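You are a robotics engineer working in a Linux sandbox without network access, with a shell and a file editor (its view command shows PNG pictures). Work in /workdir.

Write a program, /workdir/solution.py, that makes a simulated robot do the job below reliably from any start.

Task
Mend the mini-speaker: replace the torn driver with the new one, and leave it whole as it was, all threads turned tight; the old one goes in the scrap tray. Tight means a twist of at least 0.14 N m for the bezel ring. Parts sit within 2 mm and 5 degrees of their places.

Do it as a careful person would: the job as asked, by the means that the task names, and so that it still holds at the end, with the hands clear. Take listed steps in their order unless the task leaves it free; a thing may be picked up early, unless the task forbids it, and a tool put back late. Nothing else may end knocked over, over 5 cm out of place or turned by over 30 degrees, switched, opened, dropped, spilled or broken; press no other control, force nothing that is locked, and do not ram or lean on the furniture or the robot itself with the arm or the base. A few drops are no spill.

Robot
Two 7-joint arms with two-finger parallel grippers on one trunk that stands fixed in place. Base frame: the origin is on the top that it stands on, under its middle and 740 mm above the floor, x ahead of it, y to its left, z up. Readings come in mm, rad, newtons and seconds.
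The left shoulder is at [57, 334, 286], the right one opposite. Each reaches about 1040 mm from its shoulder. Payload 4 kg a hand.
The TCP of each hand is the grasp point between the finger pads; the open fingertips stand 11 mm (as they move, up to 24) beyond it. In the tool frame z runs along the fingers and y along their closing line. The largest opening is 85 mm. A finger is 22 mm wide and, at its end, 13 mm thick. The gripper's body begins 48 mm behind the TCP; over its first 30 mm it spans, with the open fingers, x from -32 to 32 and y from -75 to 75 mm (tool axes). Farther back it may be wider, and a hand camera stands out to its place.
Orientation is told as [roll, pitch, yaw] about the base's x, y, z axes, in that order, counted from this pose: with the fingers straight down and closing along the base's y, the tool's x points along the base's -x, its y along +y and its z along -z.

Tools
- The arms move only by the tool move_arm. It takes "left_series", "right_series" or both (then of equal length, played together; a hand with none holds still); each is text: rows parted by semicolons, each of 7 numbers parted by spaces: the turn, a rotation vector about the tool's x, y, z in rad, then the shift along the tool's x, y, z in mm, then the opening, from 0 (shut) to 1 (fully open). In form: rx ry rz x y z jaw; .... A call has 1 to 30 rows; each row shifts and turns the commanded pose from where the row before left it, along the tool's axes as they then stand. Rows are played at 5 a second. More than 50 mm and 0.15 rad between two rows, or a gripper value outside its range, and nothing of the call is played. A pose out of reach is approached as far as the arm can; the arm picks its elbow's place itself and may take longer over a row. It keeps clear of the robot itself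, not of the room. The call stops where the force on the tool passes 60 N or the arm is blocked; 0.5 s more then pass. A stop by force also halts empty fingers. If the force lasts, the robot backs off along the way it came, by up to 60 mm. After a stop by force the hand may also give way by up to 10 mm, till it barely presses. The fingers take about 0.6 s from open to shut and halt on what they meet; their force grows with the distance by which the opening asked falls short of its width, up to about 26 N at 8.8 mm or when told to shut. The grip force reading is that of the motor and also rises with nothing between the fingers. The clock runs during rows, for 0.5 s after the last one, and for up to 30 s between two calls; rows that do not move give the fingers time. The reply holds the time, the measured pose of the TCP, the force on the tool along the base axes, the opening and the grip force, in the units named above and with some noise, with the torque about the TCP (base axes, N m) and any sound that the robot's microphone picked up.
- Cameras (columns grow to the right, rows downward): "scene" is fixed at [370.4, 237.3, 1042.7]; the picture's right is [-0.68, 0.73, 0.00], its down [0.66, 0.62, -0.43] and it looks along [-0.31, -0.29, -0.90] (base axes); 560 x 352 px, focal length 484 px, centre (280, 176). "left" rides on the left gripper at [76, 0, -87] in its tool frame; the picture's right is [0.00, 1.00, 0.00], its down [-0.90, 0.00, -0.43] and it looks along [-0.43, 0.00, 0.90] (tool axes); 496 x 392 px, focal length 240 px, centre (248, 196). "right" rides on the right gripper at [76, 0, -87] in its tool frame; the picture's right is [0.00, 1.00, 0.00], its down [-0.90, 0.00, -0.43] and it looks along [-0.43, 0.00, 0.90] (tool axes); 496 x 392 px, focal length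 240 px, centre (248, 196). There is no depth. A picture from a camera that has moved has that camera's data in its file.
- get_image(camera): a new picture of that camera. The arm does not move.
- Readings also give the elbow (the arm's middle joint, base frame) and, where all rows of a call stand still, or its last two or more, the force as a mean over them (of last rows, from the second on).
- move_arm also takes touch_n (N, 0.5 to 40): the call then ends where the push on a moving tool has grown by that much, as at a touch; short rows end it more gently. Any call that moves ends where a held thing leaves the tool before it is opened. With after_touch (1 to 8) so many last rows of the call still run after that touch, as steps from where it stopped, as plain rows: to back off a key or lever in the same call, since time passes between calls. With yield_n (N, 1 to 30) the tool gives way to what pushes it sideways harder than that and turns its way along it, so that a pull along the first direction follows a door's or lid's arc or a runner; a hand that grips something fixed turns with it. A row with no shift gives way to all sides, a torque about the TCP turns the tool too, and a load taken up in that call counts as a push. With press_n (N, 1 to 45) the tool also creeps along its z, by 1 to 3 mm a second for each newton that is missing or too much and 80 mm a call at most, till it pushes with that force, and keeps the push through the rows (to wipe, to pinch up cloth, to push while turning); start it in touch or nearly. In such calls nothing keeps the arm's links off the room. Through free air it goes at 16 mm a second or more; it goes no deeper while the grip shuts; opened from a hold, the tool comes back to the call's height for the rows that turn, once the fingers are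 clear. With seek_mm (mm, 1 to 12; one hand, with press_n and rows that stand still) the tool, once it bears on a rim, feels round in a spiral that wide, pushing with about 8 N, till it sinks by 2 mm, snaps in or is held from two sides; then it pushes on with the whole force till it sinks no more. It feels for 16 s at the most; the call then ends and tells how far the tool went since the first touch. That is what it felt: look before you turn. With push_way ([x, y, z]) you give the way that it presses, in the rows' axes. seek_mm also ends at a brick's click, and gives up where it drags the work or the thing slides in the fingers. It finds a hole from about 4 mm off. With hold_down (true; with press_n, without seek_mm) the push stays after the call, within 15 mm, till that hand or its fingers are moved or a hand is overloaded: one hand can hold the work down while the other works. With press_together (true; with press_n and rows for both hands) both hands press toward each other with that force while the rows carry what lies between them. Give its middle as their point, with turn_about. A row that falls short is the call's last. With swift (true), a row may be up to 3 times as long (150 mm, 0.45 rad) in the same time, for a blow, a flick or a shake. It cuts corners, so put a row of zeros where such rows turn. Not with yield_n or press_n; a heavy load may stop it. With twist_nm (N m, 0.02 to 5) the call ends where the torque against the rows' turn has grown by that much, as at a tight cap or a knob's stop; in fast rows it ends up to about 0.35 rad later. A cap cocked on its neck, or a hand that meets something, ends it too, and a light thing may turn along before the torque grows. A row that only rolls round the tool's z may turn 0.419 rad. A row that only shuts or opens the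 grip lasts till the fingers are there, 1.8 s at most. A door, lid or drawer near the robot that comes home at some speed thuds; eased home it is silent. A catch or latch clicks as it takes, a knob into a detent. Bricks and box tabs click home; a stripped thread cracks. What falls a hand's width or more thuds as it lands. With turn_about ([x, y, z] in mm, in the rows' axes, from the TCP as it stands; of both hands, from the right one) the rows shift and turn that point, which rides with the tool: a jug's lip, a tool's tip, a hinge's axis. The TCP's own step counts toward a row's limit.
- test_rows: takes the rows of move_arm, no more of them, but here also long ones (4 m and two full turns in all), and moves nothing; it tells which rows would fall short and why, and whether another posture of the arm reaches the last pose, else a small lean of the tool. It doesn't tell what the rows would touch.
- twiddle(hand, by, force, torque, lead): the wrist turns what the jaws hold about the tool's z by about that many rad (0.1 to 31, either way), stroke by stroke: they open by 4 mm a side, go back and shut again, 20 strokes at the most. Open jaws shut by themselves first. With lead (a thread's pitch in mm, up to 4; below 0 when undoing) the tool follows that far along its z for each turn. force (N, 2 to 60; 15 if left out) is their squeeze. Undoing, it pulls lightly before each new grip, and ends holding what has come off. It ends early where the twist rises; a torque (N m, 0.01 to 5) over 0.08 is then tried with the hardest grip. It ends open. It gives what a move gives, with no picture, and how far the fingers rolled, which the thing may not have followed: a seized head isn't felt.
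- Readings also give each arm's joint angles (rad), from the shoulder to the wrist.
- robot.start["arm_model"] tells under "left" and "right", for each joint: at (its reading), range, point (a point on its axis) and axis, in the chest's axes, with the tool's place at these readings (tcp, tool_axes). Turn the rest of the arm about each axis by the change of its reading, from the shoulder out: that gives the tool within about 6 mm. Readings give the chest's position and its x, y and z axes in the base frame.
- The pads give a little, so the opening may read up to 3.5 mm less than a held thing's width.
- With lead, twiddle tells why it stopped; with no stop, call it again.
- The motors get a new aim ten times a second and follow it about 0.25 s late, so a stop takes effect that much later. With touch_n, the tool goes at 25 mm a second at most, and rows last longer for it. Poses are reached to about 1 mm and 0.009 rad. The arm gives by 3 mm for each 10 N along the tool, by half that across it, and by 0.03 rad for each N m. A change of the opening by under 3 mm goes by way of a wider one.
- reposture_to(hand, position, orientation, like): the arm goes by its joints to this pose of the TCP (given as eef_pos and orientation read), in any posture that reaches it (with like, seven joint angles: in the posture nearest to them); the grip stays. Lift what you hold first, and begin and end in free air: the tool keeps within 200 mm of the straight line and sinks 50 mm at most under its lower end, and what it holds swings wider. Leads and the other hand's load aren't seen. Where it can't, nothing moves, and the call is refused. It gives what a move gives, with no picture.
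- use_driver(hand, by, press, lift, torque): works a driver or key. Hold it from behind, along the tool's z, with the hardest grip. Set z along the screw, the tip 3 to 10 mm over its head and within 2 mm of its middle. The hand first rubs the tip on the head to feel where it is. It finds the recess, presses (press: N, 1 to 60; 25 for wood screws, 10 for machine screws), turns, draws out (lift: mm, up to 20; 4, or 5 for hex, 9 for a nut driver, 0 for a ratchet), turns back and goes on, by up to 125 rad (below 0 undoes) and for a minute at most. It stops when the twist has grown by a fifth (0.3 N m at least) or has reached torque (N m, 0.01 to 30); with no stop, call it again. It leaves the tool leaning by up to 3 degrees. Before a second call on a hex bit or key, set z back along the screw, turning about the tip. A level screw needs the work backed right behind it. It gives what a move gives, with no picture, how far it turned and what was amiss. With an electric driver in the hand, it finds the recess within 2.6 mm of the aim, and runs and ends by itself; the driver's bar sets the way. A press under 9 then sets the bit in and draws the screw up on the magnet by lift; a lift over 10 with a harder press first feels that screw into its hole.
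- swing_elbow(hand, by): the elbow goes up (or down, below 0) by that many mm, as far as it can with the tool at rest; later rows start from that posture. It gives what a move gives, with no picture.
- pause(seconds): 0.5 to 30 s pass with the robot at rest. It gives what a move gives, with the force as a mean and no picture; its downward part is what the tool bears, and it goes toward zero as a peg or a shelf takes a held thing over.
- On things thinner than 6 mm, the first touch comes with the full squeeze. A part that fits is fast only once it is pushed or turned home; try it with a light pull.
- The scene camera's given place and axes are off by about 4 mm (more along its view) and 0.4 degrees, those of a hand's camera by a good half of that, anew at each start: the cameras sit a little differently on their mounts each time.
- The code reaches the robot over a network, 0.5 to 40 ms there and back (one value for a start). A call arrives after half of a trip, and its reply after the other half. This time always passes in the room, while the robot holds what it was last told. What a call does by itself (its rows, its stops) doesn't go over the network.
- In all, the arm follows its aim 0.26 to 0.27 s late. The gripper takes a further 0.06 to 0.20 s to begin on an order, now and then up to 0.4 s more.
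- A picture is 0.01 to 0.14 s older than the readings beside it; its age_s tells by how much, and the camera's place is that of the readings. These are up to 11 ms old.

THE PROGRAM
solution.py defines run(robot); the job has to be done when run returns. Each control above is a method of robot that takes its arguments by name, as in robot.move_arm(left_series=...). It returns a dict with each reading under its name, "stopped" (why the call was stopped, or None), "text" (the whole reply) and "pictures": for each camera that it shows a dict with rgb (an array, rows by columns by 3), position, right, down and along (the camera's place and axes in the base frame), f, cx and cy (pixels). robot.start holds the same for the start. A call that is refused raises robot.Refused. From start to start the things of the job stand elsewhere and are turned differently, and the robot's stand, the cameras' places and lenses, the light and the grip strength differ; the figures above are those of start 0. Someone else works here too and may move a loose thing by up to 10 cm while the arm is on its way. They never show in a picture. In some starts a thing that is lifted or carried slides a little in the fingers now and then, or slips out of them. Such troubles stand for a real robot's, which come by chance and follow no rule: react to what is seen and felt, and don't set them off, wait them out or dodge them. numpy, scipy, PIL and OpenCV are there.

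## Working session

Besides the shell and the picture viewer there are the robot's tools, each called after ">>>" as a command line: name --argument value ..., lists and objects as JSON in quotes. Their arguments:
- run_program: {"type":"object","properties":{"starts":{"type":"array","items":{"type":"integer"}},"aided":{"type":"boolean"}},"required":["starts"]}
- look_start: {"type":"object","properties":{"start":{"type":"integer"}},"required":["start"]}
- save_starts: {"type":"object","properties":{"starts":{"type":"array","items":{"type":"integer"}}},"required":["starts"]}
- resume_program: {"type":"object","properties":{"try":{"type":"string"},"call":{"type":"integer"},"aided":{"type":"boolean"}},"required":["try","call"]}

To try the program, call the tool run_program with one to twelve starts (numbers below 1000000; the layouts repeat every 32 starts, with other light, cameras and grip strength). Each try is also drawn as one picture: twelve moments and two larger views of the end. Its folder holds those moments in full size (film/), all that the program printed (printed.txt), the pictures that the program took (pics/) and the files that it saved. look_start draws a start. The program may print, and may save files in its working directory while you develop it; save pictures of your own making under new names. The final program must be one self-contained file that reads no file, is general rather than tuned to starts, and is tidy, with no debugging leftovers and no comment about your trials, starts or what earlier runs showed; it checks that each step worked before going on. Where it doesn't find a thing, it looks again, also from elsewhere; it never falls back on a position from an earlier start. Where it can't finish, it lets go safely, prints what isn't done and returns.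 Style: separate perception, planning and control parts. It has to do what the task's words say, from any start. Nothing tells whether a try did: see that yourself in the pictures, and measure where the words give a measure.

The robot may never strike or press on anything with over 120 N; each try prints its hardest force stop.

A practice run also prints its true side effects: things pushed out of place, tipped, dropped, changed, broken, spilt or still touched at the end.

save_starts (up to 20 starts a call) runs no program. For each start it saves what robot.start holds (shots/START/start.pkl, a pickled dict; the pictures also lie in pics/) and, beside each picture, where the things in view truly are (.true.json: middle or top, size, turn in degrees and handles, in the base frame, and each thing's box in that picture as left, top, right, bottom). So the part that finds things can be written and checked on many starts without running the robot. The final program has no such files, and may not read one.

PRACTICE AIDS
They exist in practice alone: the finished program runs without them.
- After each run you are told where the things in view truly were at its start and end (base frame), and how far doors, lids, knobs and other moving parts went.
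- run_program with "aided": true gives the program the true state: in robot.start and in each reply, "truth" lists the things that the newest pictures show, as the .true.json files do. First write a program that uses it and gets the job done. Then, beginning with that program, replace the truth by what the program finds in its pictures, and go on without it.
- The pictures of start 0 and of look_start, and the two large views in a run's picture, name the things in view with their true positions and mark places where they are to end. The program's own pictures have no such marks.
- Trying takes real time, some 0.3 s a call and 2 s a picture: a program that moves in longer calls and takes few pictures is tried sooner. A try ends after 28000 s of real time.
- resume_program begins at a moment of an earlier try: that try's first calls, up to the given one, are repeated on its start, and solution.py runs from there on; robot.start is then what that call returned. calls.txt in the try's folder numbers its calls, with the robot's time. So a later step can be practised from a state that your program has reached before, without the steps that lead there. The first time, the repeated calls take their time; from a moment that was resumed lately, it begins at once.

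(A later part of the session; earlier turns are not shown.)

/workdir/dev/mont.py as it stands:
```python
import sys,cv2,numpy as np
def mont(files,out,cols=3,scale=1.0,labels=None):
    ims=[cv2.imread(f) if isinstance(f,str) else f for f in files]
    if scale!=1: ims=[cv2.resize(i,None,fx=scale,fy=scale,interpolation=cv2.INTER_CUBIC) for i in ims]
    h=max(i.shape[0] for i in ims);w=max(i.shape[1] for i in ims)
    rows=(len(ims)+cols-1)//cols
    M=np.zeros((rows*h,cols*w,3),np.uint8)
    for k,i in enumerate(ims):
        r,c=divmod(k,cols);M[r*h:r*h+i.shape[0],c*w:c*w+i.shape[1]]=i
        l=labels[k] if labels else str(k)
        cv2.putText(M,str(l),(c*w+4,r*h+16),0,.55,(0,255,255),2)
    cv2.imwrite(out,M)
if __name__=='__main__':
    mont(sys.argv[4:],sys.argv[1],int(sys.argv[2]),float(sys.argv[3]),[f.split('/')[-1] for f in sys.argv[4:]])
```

View /workdir/dev/m1.png

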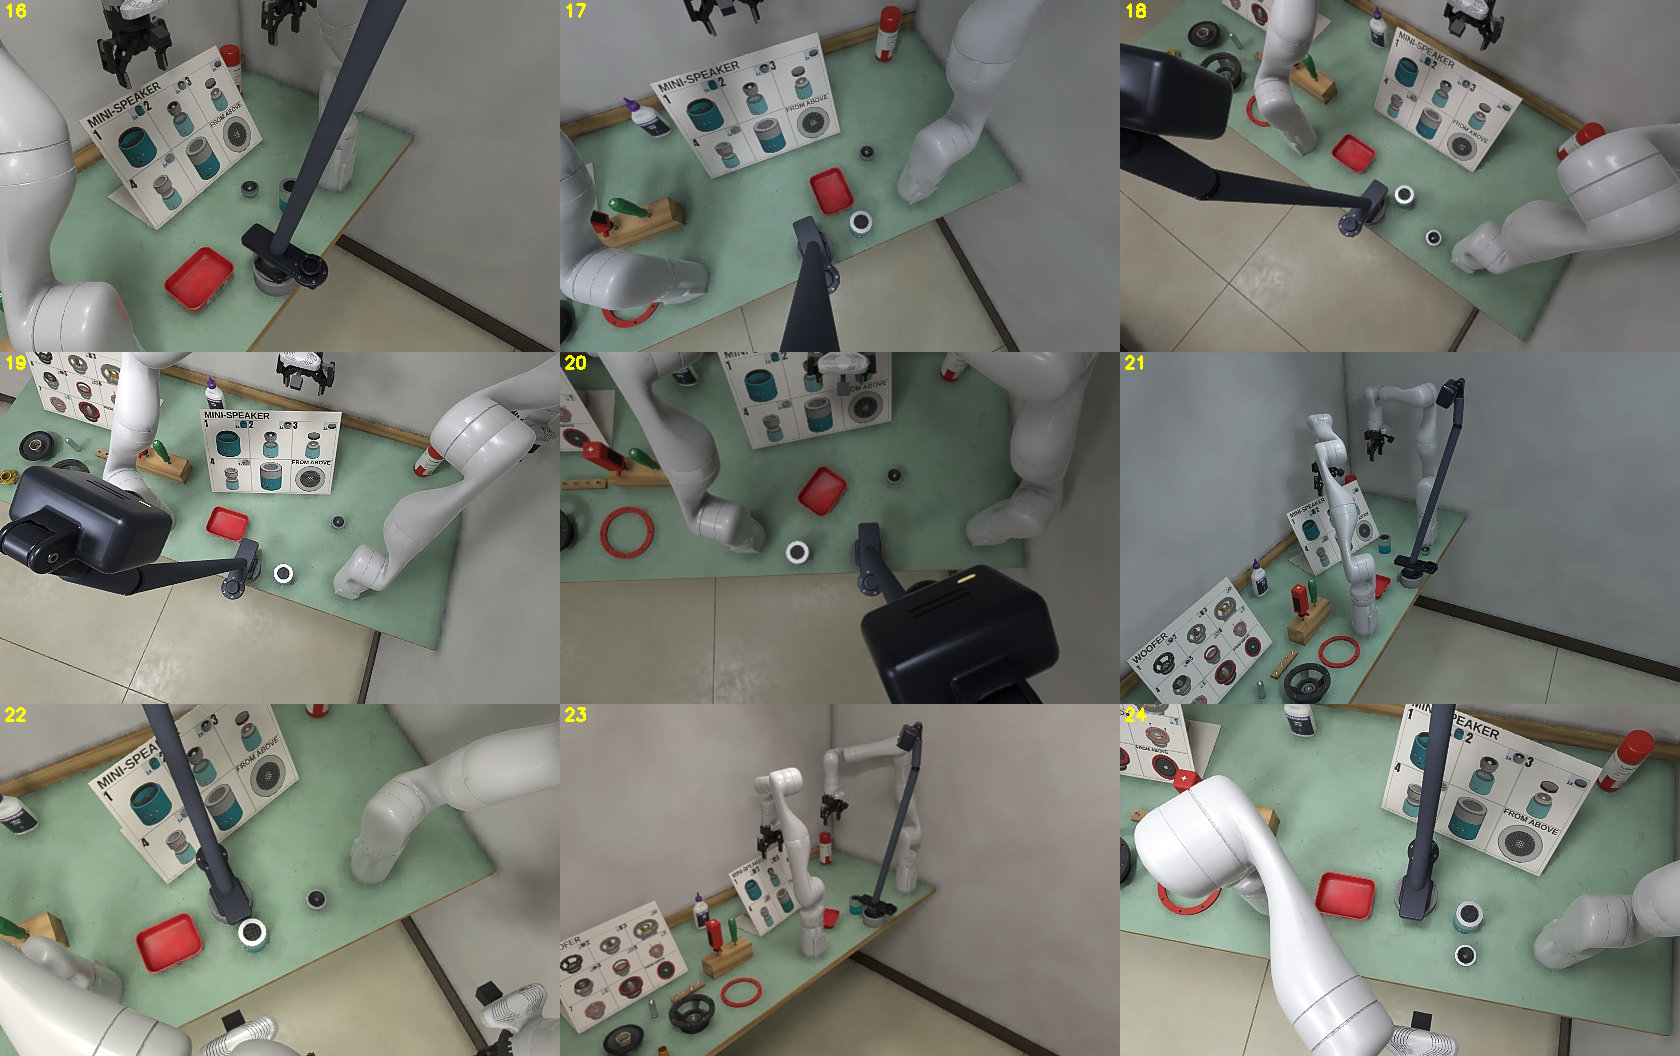

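View /workdir/dev/m2.png

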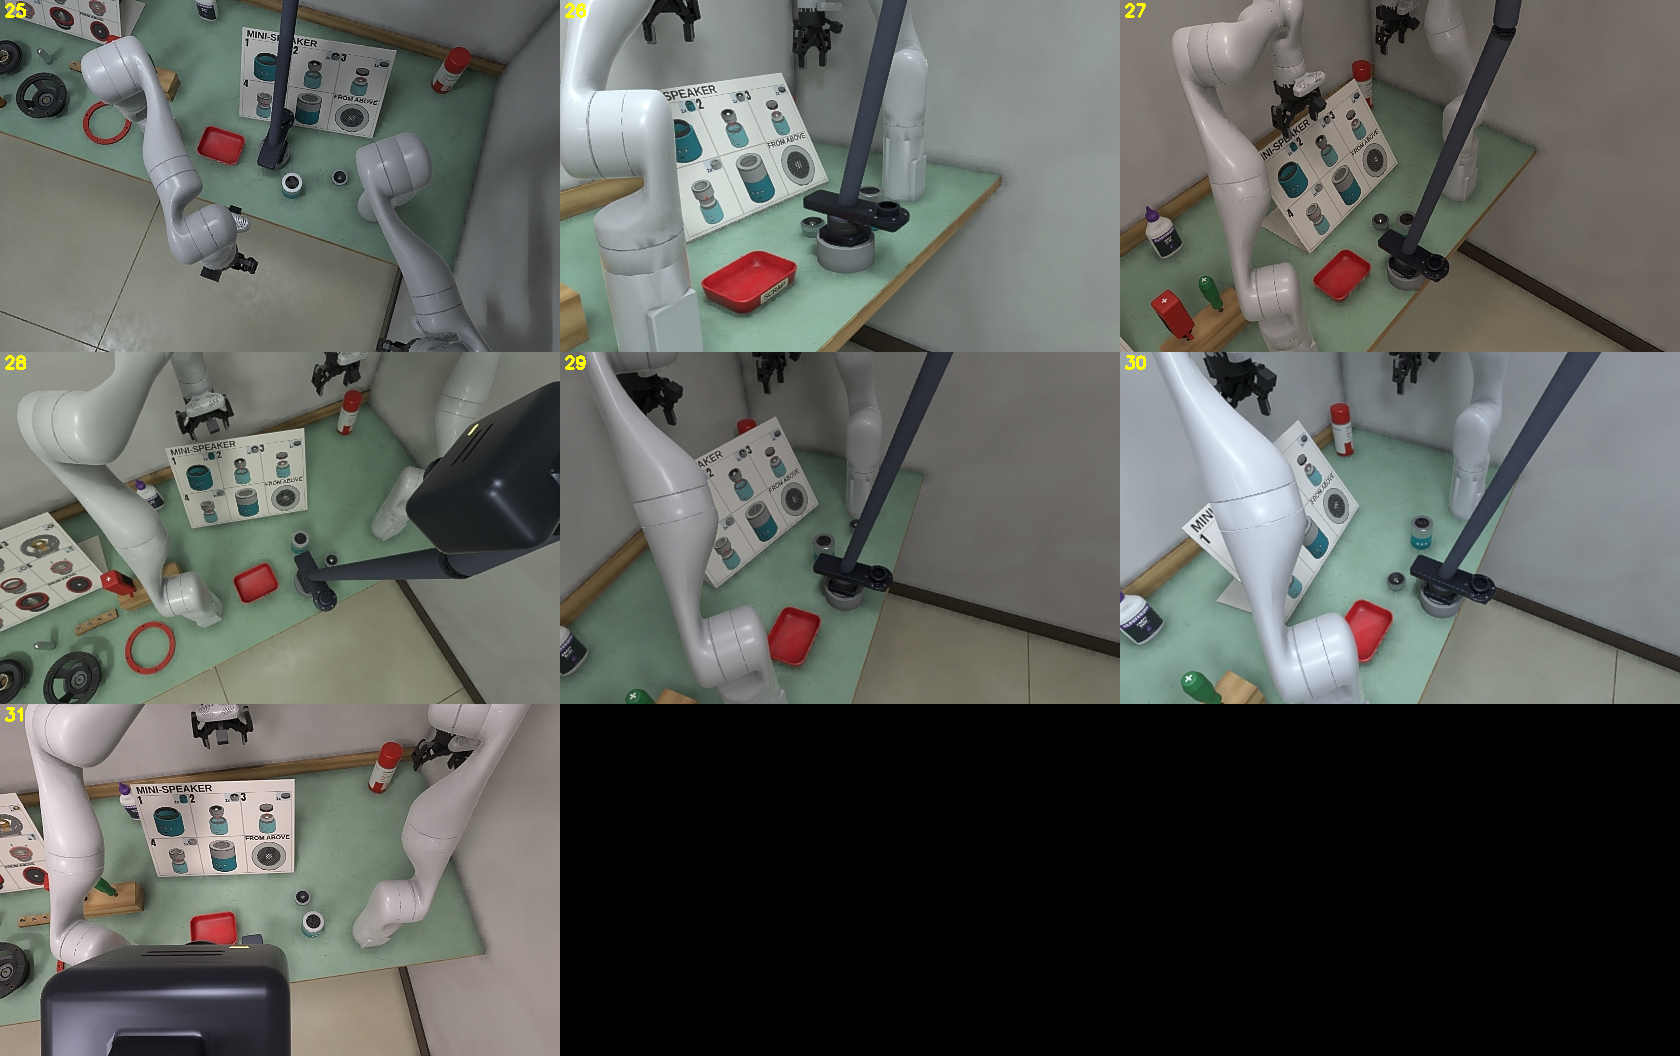

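```bash
cd /workdir; cat > dev/lib0.py <<'E'
import numpy as np, math, os, sys, pickle
from scipy.spatial.transform import Rotation as Rot
R0=np.diag([-1.,1,-1])
def Rof(rpy): return Rot.from_euler('xyz',rpy).as_matrix()@R0
def rpy_of(R): return Rot.from_matrix(R@R0).as_euler('xyz')
def Rdown(yaw,pitch=0,roll=0): return Rof([roll,pitch,yaw])
class Bot:
    def __init__(s,robot):
        s.r=robot; s.last=robot.start; s.jaw={h:min(1,robot.start[h+'_width']/85) for h in('left','right')}
    def pose(s,h): return np.array(s.last[h+'_eef_pos'],float),Rof(s.last[h+'_orientation'])
    def call(s,name,quiet=False,**k):
        rep=getattr(s.r,name)(**k)
        if name!='test_rows': s.last={**s.last,**rep}
        return rep
    def rows(s,h,p1,R1,jaw=None,step=45,rs=0.14,start=None):
        p0,Ra=start or s.pose(h)
        jaw=s.jaw[h] if jaw is None else jaw
        rv=Rot.from_matrix(Ra.T@R1).as_rotvec(); d=np.array(p1)-p0
        n=max(1,int(math.ceil(max(np.linalg.norm(d)/step,np.linalg.norm(rv)/rs))))
        out=[];R=Ra
        for i in range(n):
            out.append([*(rv/n),*(R.T@d/n),jaw]); R=R@Rot.from_rotvec(rv/n).as_matrix()
        return out
    def txt(s,rows): return '; '.join(' '.join('%.4f'%v for v in r) for r in rows)
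    def play(s,h,rows,**k):
        for i in range(0,len(rows),30):
            rep=s.call('move_arm',**{h+'_series':s.txt(rows[i:i+30])},**k)
            s.jaw[h]=rows[-1][6]
            if rep['stopped']: break
        return rep
    def go(s,h,p,R=None,jaw=None,step=45,**k):
        R=s.pose(h)[1] if R is None else R
        rep=s.play(h,s.rows(h,p,R,jaw,step),**k)
        s.show(h,'go %s'%np.round(p,1)); return rep
    def show(s,h,tag=''):
        L=s.last
        print(tag,'| t',L['time'],'p',L[h+'_eef_pos'],'o',L[h+'_orientation'],'F',L[h+'_wrist_force'],'M',L[h+'_moment'],'w',L[h+'_width'],'g',L[h+'_gripper_force'],'q',L[h+'_joint angles'],'stop',L['stopped'],flush=True)
    def extra(s,rep):
        t=[l for l in rep['text'].split('\n') if not l.startswith(('left_','right_','chest','time'))]
        if t: print('   >>',' / '.join(t))
E
cat > dev/t1.py <<'E'
def run(robot):
    print(os.getcwd(), [a for a in dir(robot) if not a.startswith('_')])
    b=Bot(robot)
    print(robot.start.get('truth'))
    h='left'
    r=b.go(h,[330,13,361]); print(r.keys(), r['pictures'].keys()); print(r['text'])
    r=b.call('test_rows',left_series=b.txt(b.rows(h,[0,0,200],Rdown(0),step=50)));print(r)
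    b.go(h,[250,-30,280],Rdown(0,-0.4)); r=b.call('get_image',camera=h); print(r.keys())
    b.go(h,[280,-30,180],Rdown(0,-0.5)); r=b.call('get_image',camera=h)
    b.go(h,[280,-130,180],Rdown(0,-0.5)); r=b.call('get_image',camera=h)
    b.go(h,[280,70,180],Rdown(0,-0.5)); r=b.call('get_image',camera=h)
    b.go(h,[200,-36,200],Rdown(0,0)); r=b.call('get_image',camera=h)
    b.go(h,[170,-36,110],Rdown(0,0)); r=b.call('get_image',camera=h)
    b.go(h,[170,-205,110],Rdown(0,0)); r=b.call('get_image',camera=h)
    b.go(h,[150,-205,50],Rdown(0,0)); r=b.call('get_image',camera=h)
E
cat dev/lib0.py dev/t1.py > solution.py
```

```text
(no output)
```

>>> run_program --starts '[8]' --aided true

```text
start 8: the program ran to its end; ended at 12 s after 18 calls; force stops 0; side effects: none; picture: runs/004_start8/film.png
truly, at the start (base frame, mm): mini-speaker body middle [149.0, -36.0, 27.0], turned -46.0 degrees; new driver middle [130.0, -205.0, 14.0], turned 173.0 degrees; mesh cap middle [149.0, -36.0, 68.0], turned -46.0 degrees; bezel ring middle [149.0, -36.0, 61.0], turned -46.0 degrees; torn driver middle [149.0, -36.0, 53.0], turned -46.0 degrees; can scrap top [120.0, 110.0, 4.0], turned -90.0 degrees; leaflet middle [418.0, -31.0, 133.0], turned -87.0 degrees; lid middle [550.0, -480.0, 153.0], turned -70.0 degrees; penetrating oil can middle [550.0, -480.0, 81.0], turned -70.0 degrees; glue bottle middle [550.0, 320.0, 88.0], turned -90.0 degrees
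truly, at the end (base frame, mm): mini-speaker body middle [149.0, -36.0, 27.0], turned -46.0 degrees; new driver middle [130.0, -205.0, 14.0], turned 173.0 degrees; mesh cap middle [149.0, -36.0, 68.0], turned -46.0 degrees; bezel ring middle [149.0, -36.0, 61.0], turned -46.0 degrees; torn driver middle [149.0, -36.0, 53.0], turned -46.0 degrees; can scrap top [120.0, 110.0, 4.0], turned -90.0 degrees; leaflet middle [418.0, -31.0, 133.0], turned -87.0 degrees; scrap tray middle [120.0, 110.0, 14.0], turned -90.0 degrees; lid middle [550.0, -480.0, 153.0], turned -70.0 degrees; penetrating oil can middle [550.0, -480.0, 81.0], turned -70.0 degrees
36.0, 53.0], 'size': [47.0, 47.0, 27.0], 'yaw': -46.0, 'tilt': 0, 'foot_top_z': [39.0, 66.0]}, {'name': 'can scrap', 'top': [120.0, 110.0, 4.0], 'size': [116.0, 86.0], 'yaw': -90.0}, {'name': 'leaflet', 'centre': [418.0, -31.0, 133.0], 'size': [420.0, 193.0, 265.0], 'yaw': -87.0, 'tilt': 0, 'foot_top_z': [0.0, 265.0]}, {'name': 'lid', 'centre': [550.0, -480.0, 153.0], 'size': [66.0, 66.0, 46.0], 'yaw': -70.0, 'tilt': 0, 'foot_top_z': [130.0, 176.0]}, {'name': 'penetrating oil can', 'centre': [550.0, -480.0, 81.0], 'size': [66.0, 66.0, 162.0], 'yaw': -70.0, 'tilt': 0, 'foot_top_z': [0.0, 162.0]}, {'name': 'scrap tray', 'centre': [120.0, 110.0, 14.0], 'size': [130.0, 100.0, 28.0], 'yaw': -90.0, 'tilt': 0, 'foot_top_z': [0.0, 28.0]}, {'name': 'cross screwdriver', 'centre': [250.0, 369.0, 101.0], 'size': [32.0, 28.0, 190.0], 'yaw': -90.0, 'tilt': 1, 'foot_top_z': [6.0, 196.0]}], 'pictures': {}}
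go [250 -30 280] | t 2.6 p [249.5, -27.6, 281.8] o [-0.002, -0.398, 0.0] F [0.4, -0.1, 0.3] M [-0.03, -0.01, 0.0] w 85.2 g 0.1 q [1.412, 0.187, 0.044, 1.817, 0.431, 1.094, 1.58] stop None
dict_keys(['stopped', 'text', 'taken', 'truth', 'pictures'])
go [280 -30 180] | t 3.8 p [278.8, -31.0, 179.0] o [0.005, -0.499, -0.001] F [0.8, -0.4, -0.3] M [0.03, -0.01, 0.0] w 85.2 g 0.1 q [1.442, 0.368, 0.089, 2.011, 0.677, 0.778, 1.286] stop None
go [ 280 -130  180] | t 5.0 p [279.8, -128.9, 179.4] o [-0.002, -0.497, 0.002] F [0.3, 0.2, 0.3] M [0.0, -0.02, 0.0] w 85.2 g 0.2 q [1.457, 0.541, 0.068, 1.698, 0.593, 0.904, 1.365] stop None
go [280  70 180] | t 6.7 p [282.8, 70.6, 180.1] o [-0.005, -0.501, 0.002] F [-0.1, -0.1, 0.4] M [0.0, -0.02, -0.01] w 85.2 g 0.1 q [1.381, 0.178, 0.108, 2.302, 0.798, 0.663, 1.223] stop None
go [200 -36 200] | t 8.1 p [198.6, -36.8, 201.3] o [0.007, -0.006, -0.002] F [-0.5, 0.1, 0.5] M [0.0, 0.0, 0.03] w 85.2 g 0.0 q [1.051, 0.33, -0.208, 1.834, 0.089, 0.99, 1.847] stop None
go [170 -36 110] | t 9.2 p [174.1, -38.2, 107.9] o [0.0, -0.002, -0.001] F [-0.4, 0.8, -0.5] M [0.0, -0.04, 0.02] w 85.2 g 0.0 q [1.129, 0.475, -0.187, 1.995, 0.138, 0.684, 1.738] stop None
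go [ 170 -205  110] | t 10.6 p [167.1, -203.4, 108.4] o [0.002, 0.009, -0.002] F [-0.6, 1.1, -0.1] M [-0.04, -0.03, -0.02] w 85.2 g 0.1 q [1.269, 0.756, -0.171, 1.419, 0.133, 0.983, 1.674] stop None
go [ 150 -205   50] | t 11.5 p [148.9, -206.7, 51.5] o [-0.003, -0.003, 0.001] F [-0.4, 0.2, 0.6] M [-0.04, 0.01, -0.03] w 85.2 g 0.1 q [1.314, 0.836, -0.159, 1.473, 0.161, 0.841, 1.611] stop None
```

```bash
cd /workdir; ls runs/004_start8 runs/004_start8/pics; cut -c1-600 runs/004_start8/printed.txt | head -32; cat runs/004_start8/calls.txt | cut -c1-150; python3 dev/mont.py dev/m1.png 3 1.2 $(ls runs/004_start8/pics/*left.png | tail -7)
```

```text
runs/004_start8:
calls.txt
film
film.png
pics
printed.txt
solution.py

runs/004_start8/pics:
000_left.json
000_left.png
000_right.json
000_right.png
000_scene.json
000_scene.png
004_left.json
004_left.png
006_left.json
006_left.png
008_left.json
008_left.png
011_left.json
011_left.png
013_left.json
013_left.png
015_left.json
015_left.png
017_left.json
017_left.png
019_left.json
019_left.png
/workdir/runs/004_start8 ['Refused', 'start']
[{'name': 'mini-speaker body', 'centre': [149.0, -36.0, 27.0], 'size': [59.0, 59.0, 54.0], 'yaw': -46.0, 'tilt': 0, 'foot_top_z': [0.0, 54.0]}, {'name': 'new driver', 'centre': [130.0, -205.0, 14.0], 'size': [47.0, 47.0, 27.0], 'yaw': 173.0, 'tilt': 0, 'foot_top_z': [0.0, 27.0]}, {'name': 'mesh cap', 'centre': [149.0, -36.0, 68.0], 'size': [48.0, 48.0, 10.0], 'yaw': -46.0, 'tilt': 0, 'foot_top_z': [63.0, 73.0]}, {'name': 'bezel ring', 'centre': [149.0, -36.0, 61.0], 'size': [59.0, 59.0, 30.0], 'yaw': -46.0, 'tilt': 0, 'foot_top_z': [46.0, 76.0]}, {'name': 'torn driver', 'centre': [149.0, -36.0
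go [330  13 361] | t 1.4 p [329.5, 11.4, 361.8] o [0.0, -0.002, 0.0] F [-0.5, 0.0, 1.0] M [-0.02, 0.0, -0.01] w 85.2 g 0.1 q [0.766, 0.253, -0.136, 1.389, 0.035, 1.497, 2.243] stop None
dict_keys(['stopped', 'text', 'time', 'left_eef_pos', 'left_orientation', 'left_wrist_force', 'left_moment', 'left_width', 'left_gripper_force', 'left_joint angles', 'left_elbow', 'right_eef_pos', 'right_orientation', 'right_wrist_force', 'right_moment', 'right_width', 'right_gripper_force', 'right_joint angles', 'right_elbow', "left joints allow a turn about the tool's z of", 'chest position', 'chest axes', 'truth', 'pictures']) dict_keys([])
time: 1.4
left_eef_pos: [329.5, 11.4, 361.8]
left_orientation: [0.0, -0.002, 0.0]
left_wrist_force: [-0.5, 0.0, 1.0]
left_moment: [-0.02, 0.0, -0.01]
left_width: 85.2
left_gripper_force: 0.1
left_joint angles: [0.766, 0.253, -0.136, 1.389, 0.035, 1.497, 2.243]
left_elbow: [139.4, 262.8, 694.3]
right_eef_pos: [374.6, -266.5, 355.9]
right_orientation: [0.0, 0.0, 0.0]
right_wrist_force: [0.1, 0.4, 0.3]
right_moment: [-0.02, 0.02, -0.01]
right_width: 85.0
right_gripper_force: 0.0
right_joint angles: [2.075, -0.515, 1.276, 1.707, 0.492, 1.593, 2.313]
right_elbow: [163.7, -502.1, 655.0]
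left joints allow a turn about the tool's z of: [0.873, -5.585]
chest position: [0.0, 0.0, 285.8]
chest axes: [[1.0, 0.0, 0.0], [0.0, 1.0, 0.0], [0.0, 0.0, 1.0]]
{'stopped': None, 'text': "left hand would fall short: row 7, 8 (row 7: the arm would meet the robot's body; short by 19.0 mm and 0.0 rad; no clear posture reaches the last pose from here; it does with the tool turned by [-0.524, 0.0, 0.0] rad about the base axes)", 'left hand would fall short': "row 7, 8 (row 7: the arm would meet the robot's body; short by 19.0 mm and 0.0 rad; no clear posture reaches the last pose from here; it does with the tool turned by [-0.524, 0.0, 0.0] rad about the base axes)", 'truth': [{'name': 'mini-speaker body', 'centre': [149.0, -36.0, 27.0], 'size': [59.0, 59.
go [250 -30 280] | t 2.6 p [249.5, -27.6, 281.8] o [-0.002, -0.398, 0.0] F [0.4, -0.1, 0.3] M [-0.03, -0.01, 0.0] w 85.2 g 0.1 q [1.412, 0.187, 0.044, 1.817, 0.431, 1.094, 1.58] stop None
dict_keys(['stopped', 'text', 'taken', 'truth', 'pictures'])
go [280 -30 180] | t 3.8 p [278.8, -31.0, 179.0] o [0.005, -0.499, -0.001] F [0.8, -0.4, -0.3] M [0.03, -0.01, 0.0] w 85.2 g 0.1 q [1.442, 0.368, 0.089, 2.011, 0.677, 0.778, 1.286] stop None
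go [ 280 -130  180] | t 5.0 p [279.8, -128.9, 179.4] o [-0.002, -0.497, 0.002] F [0.3, 0.2, 0.3] M [0.0, -0.02, 0.0] w 85.2 g 0.2 q [1.457, 0.541, 0.068, 1.698, 0.593, 0.904, 1.365] stop None
go [280  70 180] | t 6.7 p [282.8, 70.6, 180.1] o [-0.005, -0.501, 0.002] F [-0.1, -0.1, 0.4] M [0.0, -0.02, -0.01] w 85.2 g 0.1 q [1.381, 0.178, 0.108, 2.302, 0.798, 0.663, 1.223] stop None
go [200 -36 200] | t 8.1 p [198.6, -36.8, 201.3] o [0.007, -0.006, -0.002] F [-0.5, 0.1, 0.5] M [0.0, 0.0, 0.03] w 85.2 g 0.0 q [1.051, 0.33, -0.208, 1.834, 0.089, 0.99, 1.847] stop None
go [170 -36 110] | t 9.2 p [174.1, -38.2, 107.9] o [0.0, -0.002, -0.001] F [-0.4, 0.8, -0.5] M [0.0, -0.04, 0.02] w 85.2 g 0.0 q [1.129, 0.475, -0.187, 1.995, 0.138, 0.684, 1.738] stop None
1 1.4 s move_arm
2 1.4 s test_rows
3 2.6 s move_arm
4 2.6 s get_image
5 3.8 s move_arm
6 3.8 s get_image
7 5.0 s move_arm
8 5.0 s get_image
9 6.7 s move_arm
10 6.7 s get_image
11 8.1 s move_arm
12 8.1 s get_image
13 9.2 s move_arm
14 9.2 s get_image
15 10.6 s move_arm
16 10.6 s get_image
17 11.5 s move_arm
18 11.5 s get_image
```

View /workdir/dev/m1.png

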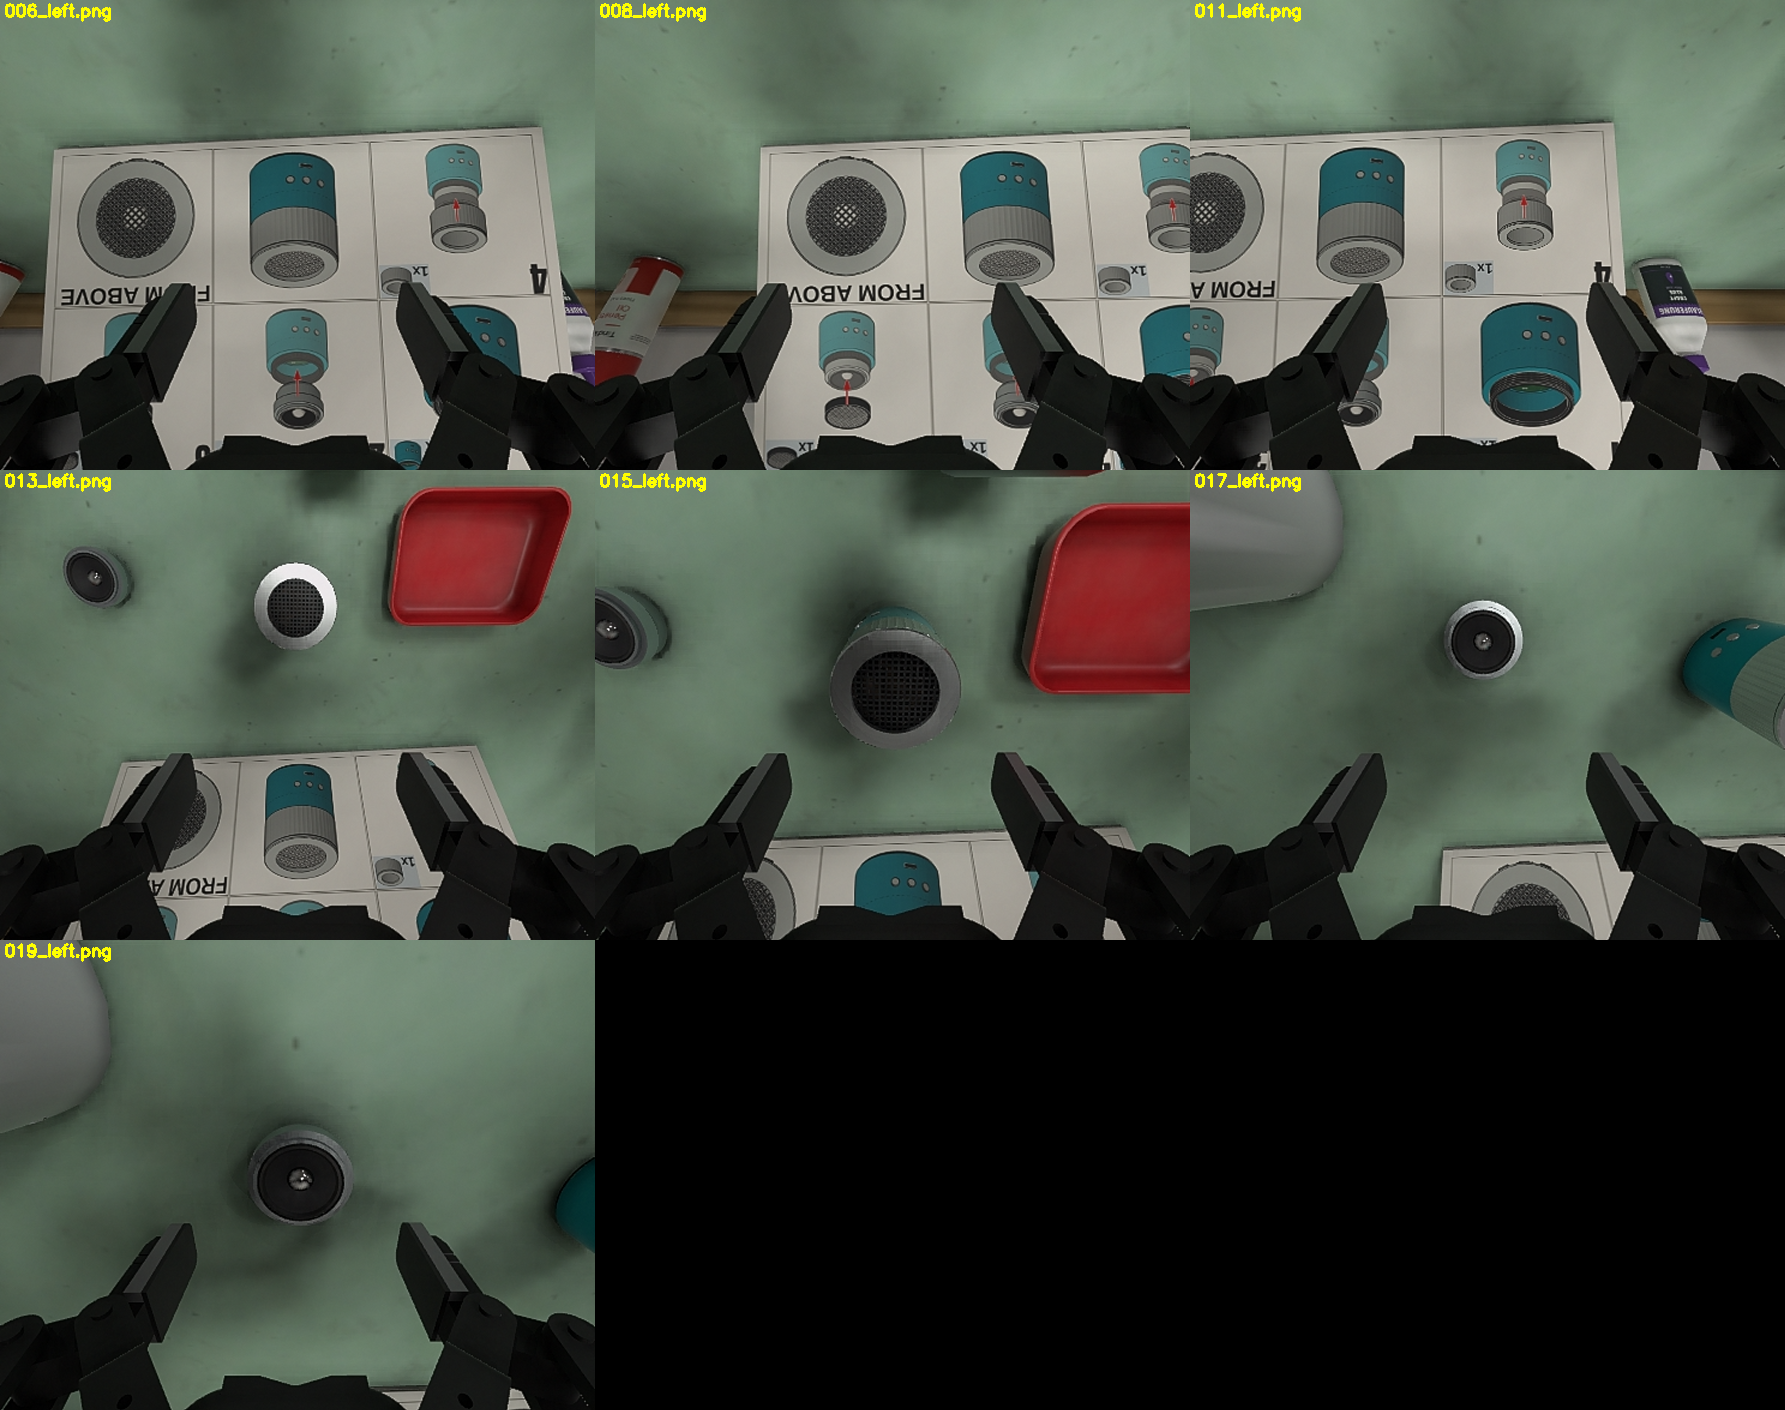

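```bash
cd /workdir; python3 - <<'E'
import sys; sys.path.insert(0,'dev')
from mont import mont
import cv2
P='runs/004_start8/pics/'
def c(f,x,y,w=130,h=130): return cv2.imread(P+f)[y:y+h,x:x+w][::-1,::-1].copy()
mont([c('011_left.png',220,240),c('006_left.png',185,245),c('008_left.png',150,245),c('006_left.png',315,105),c('006_left.png',50,115),c('019_left.png',185,135)],'dev/m1.png',3,3.5)
E
```

```text
(no output)
```

View /workdir/dev/m1.png

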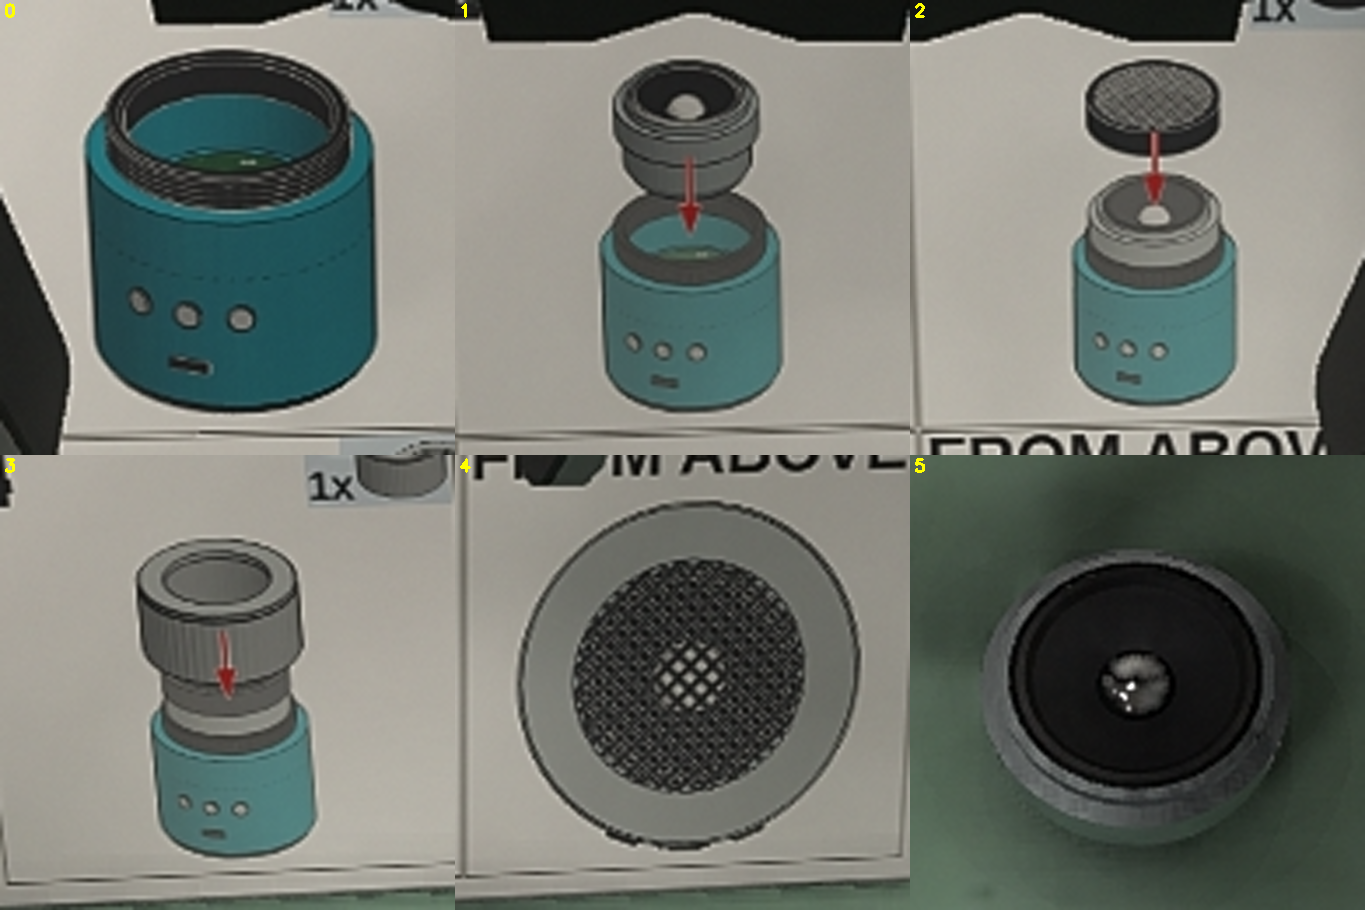

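```bash
cd /workdir; cat > dev/t2.py <<'E'
def tr(rep,*names):
    for t in rep.get('truth',[]):
        if any(n in t['name'] for n in names): print('     truth',t['name'],t.get('centre'),t.get('yaw'),t.get('tilt'),t.get('foot_top_z'))
def run(robot):
    b=Bot(robot); h='left'
    b.go(h,[300,13,361])
    b.go(h,[230,-110,150])
    for i in range(2): b.call('pause',seconds=0.5); b.show(h,'pause')
    b.play(h,[[0,0,0,0,0,0,1]]); b.show(h,'zero')
    b.play(h,[[0,0,0,0,0,40,1]]); b.show(h,'40')
    b.play(h,[[0,0,0,0,0,40,1]]); b.show(h,'40')
    b.call('pause',seconds=0.5); b.show(h,'pause')
    for jaw in (1,0.7,0.55,0):
        b.go(h,[230,-110,35],Rdown(0),jaw=jaw)
        b.play(h,[[0,0,0,0,0,0,jaw]]*2)
        r=b.play(h,[[0,0,0,0,0,1,jaw]]*30,touch_n=3); b.show(h,'touch'); b.extra(r)
        r=b.play(h,[[0,0,0,0,0,0,jaw]]*3); b.show(h,'still'); b.extra(r)
    b.go(h,[230,-110,120],jaw=1)
    b.go(h,[149,-36,120],Rdown(0))
    b.go(h,[149,-36,71],Rdown(0))
    b.go(h,[149,-36,71],Rdown(0))
    r=b.play(h,[[0,0,0,0,0,0,0]]); b.show(h,'shut'); b.extra(r)
    r=b.call('get_image',camera='scene'); tr(r,'body','ring')
    r=b.play(h,[[0,0,0,0,0,0,0]]*3,press_n=20); b.show(h,'press'); b.extra(r)
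    for i in range(8):
        r=b.play(h,[[0,0,-0.1,0,0,0,0]]*(1 if i<4 else 3),press_n=20); b.show(h,'turn'); b.extra(r)
        r=b.call('get_image',camera='scene'); tr(r,'body','ring')
E
cat dev/lib0.py dev/t2.py > solution.py
```

```text
(no output)
```

>>> run_program --starts '[8]' --aided true

```text
start 8: the program ran to its end; ended at 53 s after 47 calls; force stops 0; side effects: can bezel is still touched; picture: runs/005_start8/film.png
truly, at the start (base frame, mm): mini-speaker body middle [149.0, -36.0, 27.0], turned -46.0 degrees; new driver middle [130.0, -205.0, 14.0], turned 173.0 degrees; mesh cap middle [149.0, -36.0, 68.0], turned -46.0 degrees; bezel ring middle [149.0, -36.0, 61.0], turned -46.0 degrees; torn driver middle [149.0, -36.0, 53.0], turned -46.0 degrees; can scrap top [120.0, 110.0, 4.0], turned -90.0 degrees; leaflet middle [418.0, -31.0, 133.0], turned -87.0 degrees; lid middle [550.0, -480.0, 153.0], turned -70.0 degrees; penetrating oil can middle [550.0, -480.0, 81.0], turned -70.0 degrees; glue bottle middle [550.0, 320.0, 88.0], turned -90.0 degrees
truly, at the end (base frame, mm): mini-speaker body middle [150.0, -39.0, 27.0], turned -28.0 degrees; new driver middle [130.0, -205.0, 14.0], turned 173.0 degrees; bezel ring middle [150.0, -39.0, 61.0], turned 45.0 degrees; can scrap top [120.0, 110.0, 4.0], turned -90.0 degrees; scrap tray middle [120.0, 110.0, 14.0], turned -90.0 degrees; leaflet middle [418.0, -31.0, 133.0], turned -87.0 degrees; lid middle [550.0, -480.0, 153.0], turned -70.0 degrees; penetrating oil can middle [550.0, -480.0, 81.0], turned -70.0 degrees; cross screwdriver middle [250.0, 369.0, 101.0], turned -90.0 degrees
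.0, 0.0, 0.094] F [-0.8, 2.0, 18.4] M [0.16, 0.07, -0.22] w 57.9 g 31.0 q [1.213, 0.543, -0.159, 2.054, 0.157, 0.555, 1.564] stop None
   >> left joints allow a turn about the tool's z of: [2.443, -4.189]
     truth mini-speaker body [149.0, -38.0, 27.0] -41.0 0 [0.0, 54.0]
turn | t 46.9 p [149.8, -38.1, 70.5] o [-0.003, 0.0, 0.196] F [0.3, 1.3, 20.7] M [0.22, 0.03, -0.26] w 57.9 g 30.7 q [1.232, 0.541, -0.133, 2.056, 0.131, 0.548, 1.489] stop None
   >> left joints allow a turn about the tool's z of: [2.618, -4.189]
     truth mini-speaker body [150.0, -38.0, 27.0] -37.0 0 [0.0, 54.0]
turn | t 47.7 p [149.8, -38.7, 70.5] o [-0.004, 0.002, 0.295] F [1.2, 0.7, 19.9] M [0.06, 0.02, -0.18] w 57.9 g 30.6 q [1.246, 0.539, -0.11, 2.056, 0.105, 0.548, 1.419] stop None
   >> left joints allow a turn about the tool's z of: [2.618, -4.014]
turn | t 48.4 p [150.0, -38.5, 70.4] o [-0.005, 0.002, 0.396] F [1.9, 0.4, 19.8] M [0.08, 0.02, -0.24] w 57.9 g 30.9 q [1.265, 0.538, -0.082, 2.058, 0.079, 0.545, 1.342] stop None
   >> left joints allow a turn about the tool's z of: [2.793, -4.014]
turn | t 49.6 p [150.0, -38.5, 70.5] o [-0.005, 0.003, 0.7] F [-0.4, 1.1, 19.6] M [0.04, -0.02, -0.04] w 57.9 g 31.2 q [1.325, 0.534, -0.002, 2.059, 0.0, 0.543, 1.115] stop None
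   >> left joints allow a turn about the tool's z of: [3.142, -3.665]
     truth mini-speaker body [150.0, -39.0, 27.0] -29.0 0 [0.0, 54.0]
turn | t 50.7 p [150.1, -38.5, 70.5] o [-0.001, 0.007, 0.998] F [-1.1, 0.3, 19.7] M [0.02, -0.16, -0.04] w 57.9 g 30.7 q [1.375, 0.532, 0.072, 2.063, -0.08, 0.543, 0.897] stop None
   >> left joints allow a turn about the tool's z of: [3.316, -3.491]
     truth mini-speaker body [150.0, -39.0, 27.0] -29.0 0 [0.0, 54.0]
turn | t 51.9 p [150.1, -38.5, 70.5] o [-0.002, 0.007, 1.304] F [-0.3, 0.7, 19.3] M [0.03, -0.04, -0.04] w 57.9 g 30.3 q [1.438, 0.532, 0.155, 2.066, -0.155, 0.546, 0.665] stop None
   >> left joints allow a turn about the tool's z of: [3.665, -3.142]
     truth mini-speaker body [150.0, -39.0, 27.0] -28.0 0 [0.0, 54.0]
     truth bezel ring [150.0, -39.0, 61.0] 28.0 0 [46.0, 76.0]
turn | t 53.0 p [150.0, -38.6, 70.6] o [-0.002, 0.007, 1.601] F [-0.6, 0.1, 19.2] M [0.02, -0.04, -0.01] w 57.9 g 31.1 q [1.499, 0.536, 0.234, 2.068, -0.229, 0.553, 0.44] stop None
   >> left joints allow a turn about the tool's z of: [4.014, -2.793]
     truth mini-speaker body [150.0, -39.0, 27.0] -28.0 0 [0.0, 54.0]
     truth bezel ring [150.0, -39.0, 61.0] 45.0 0 [46.0, 76.0]
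```

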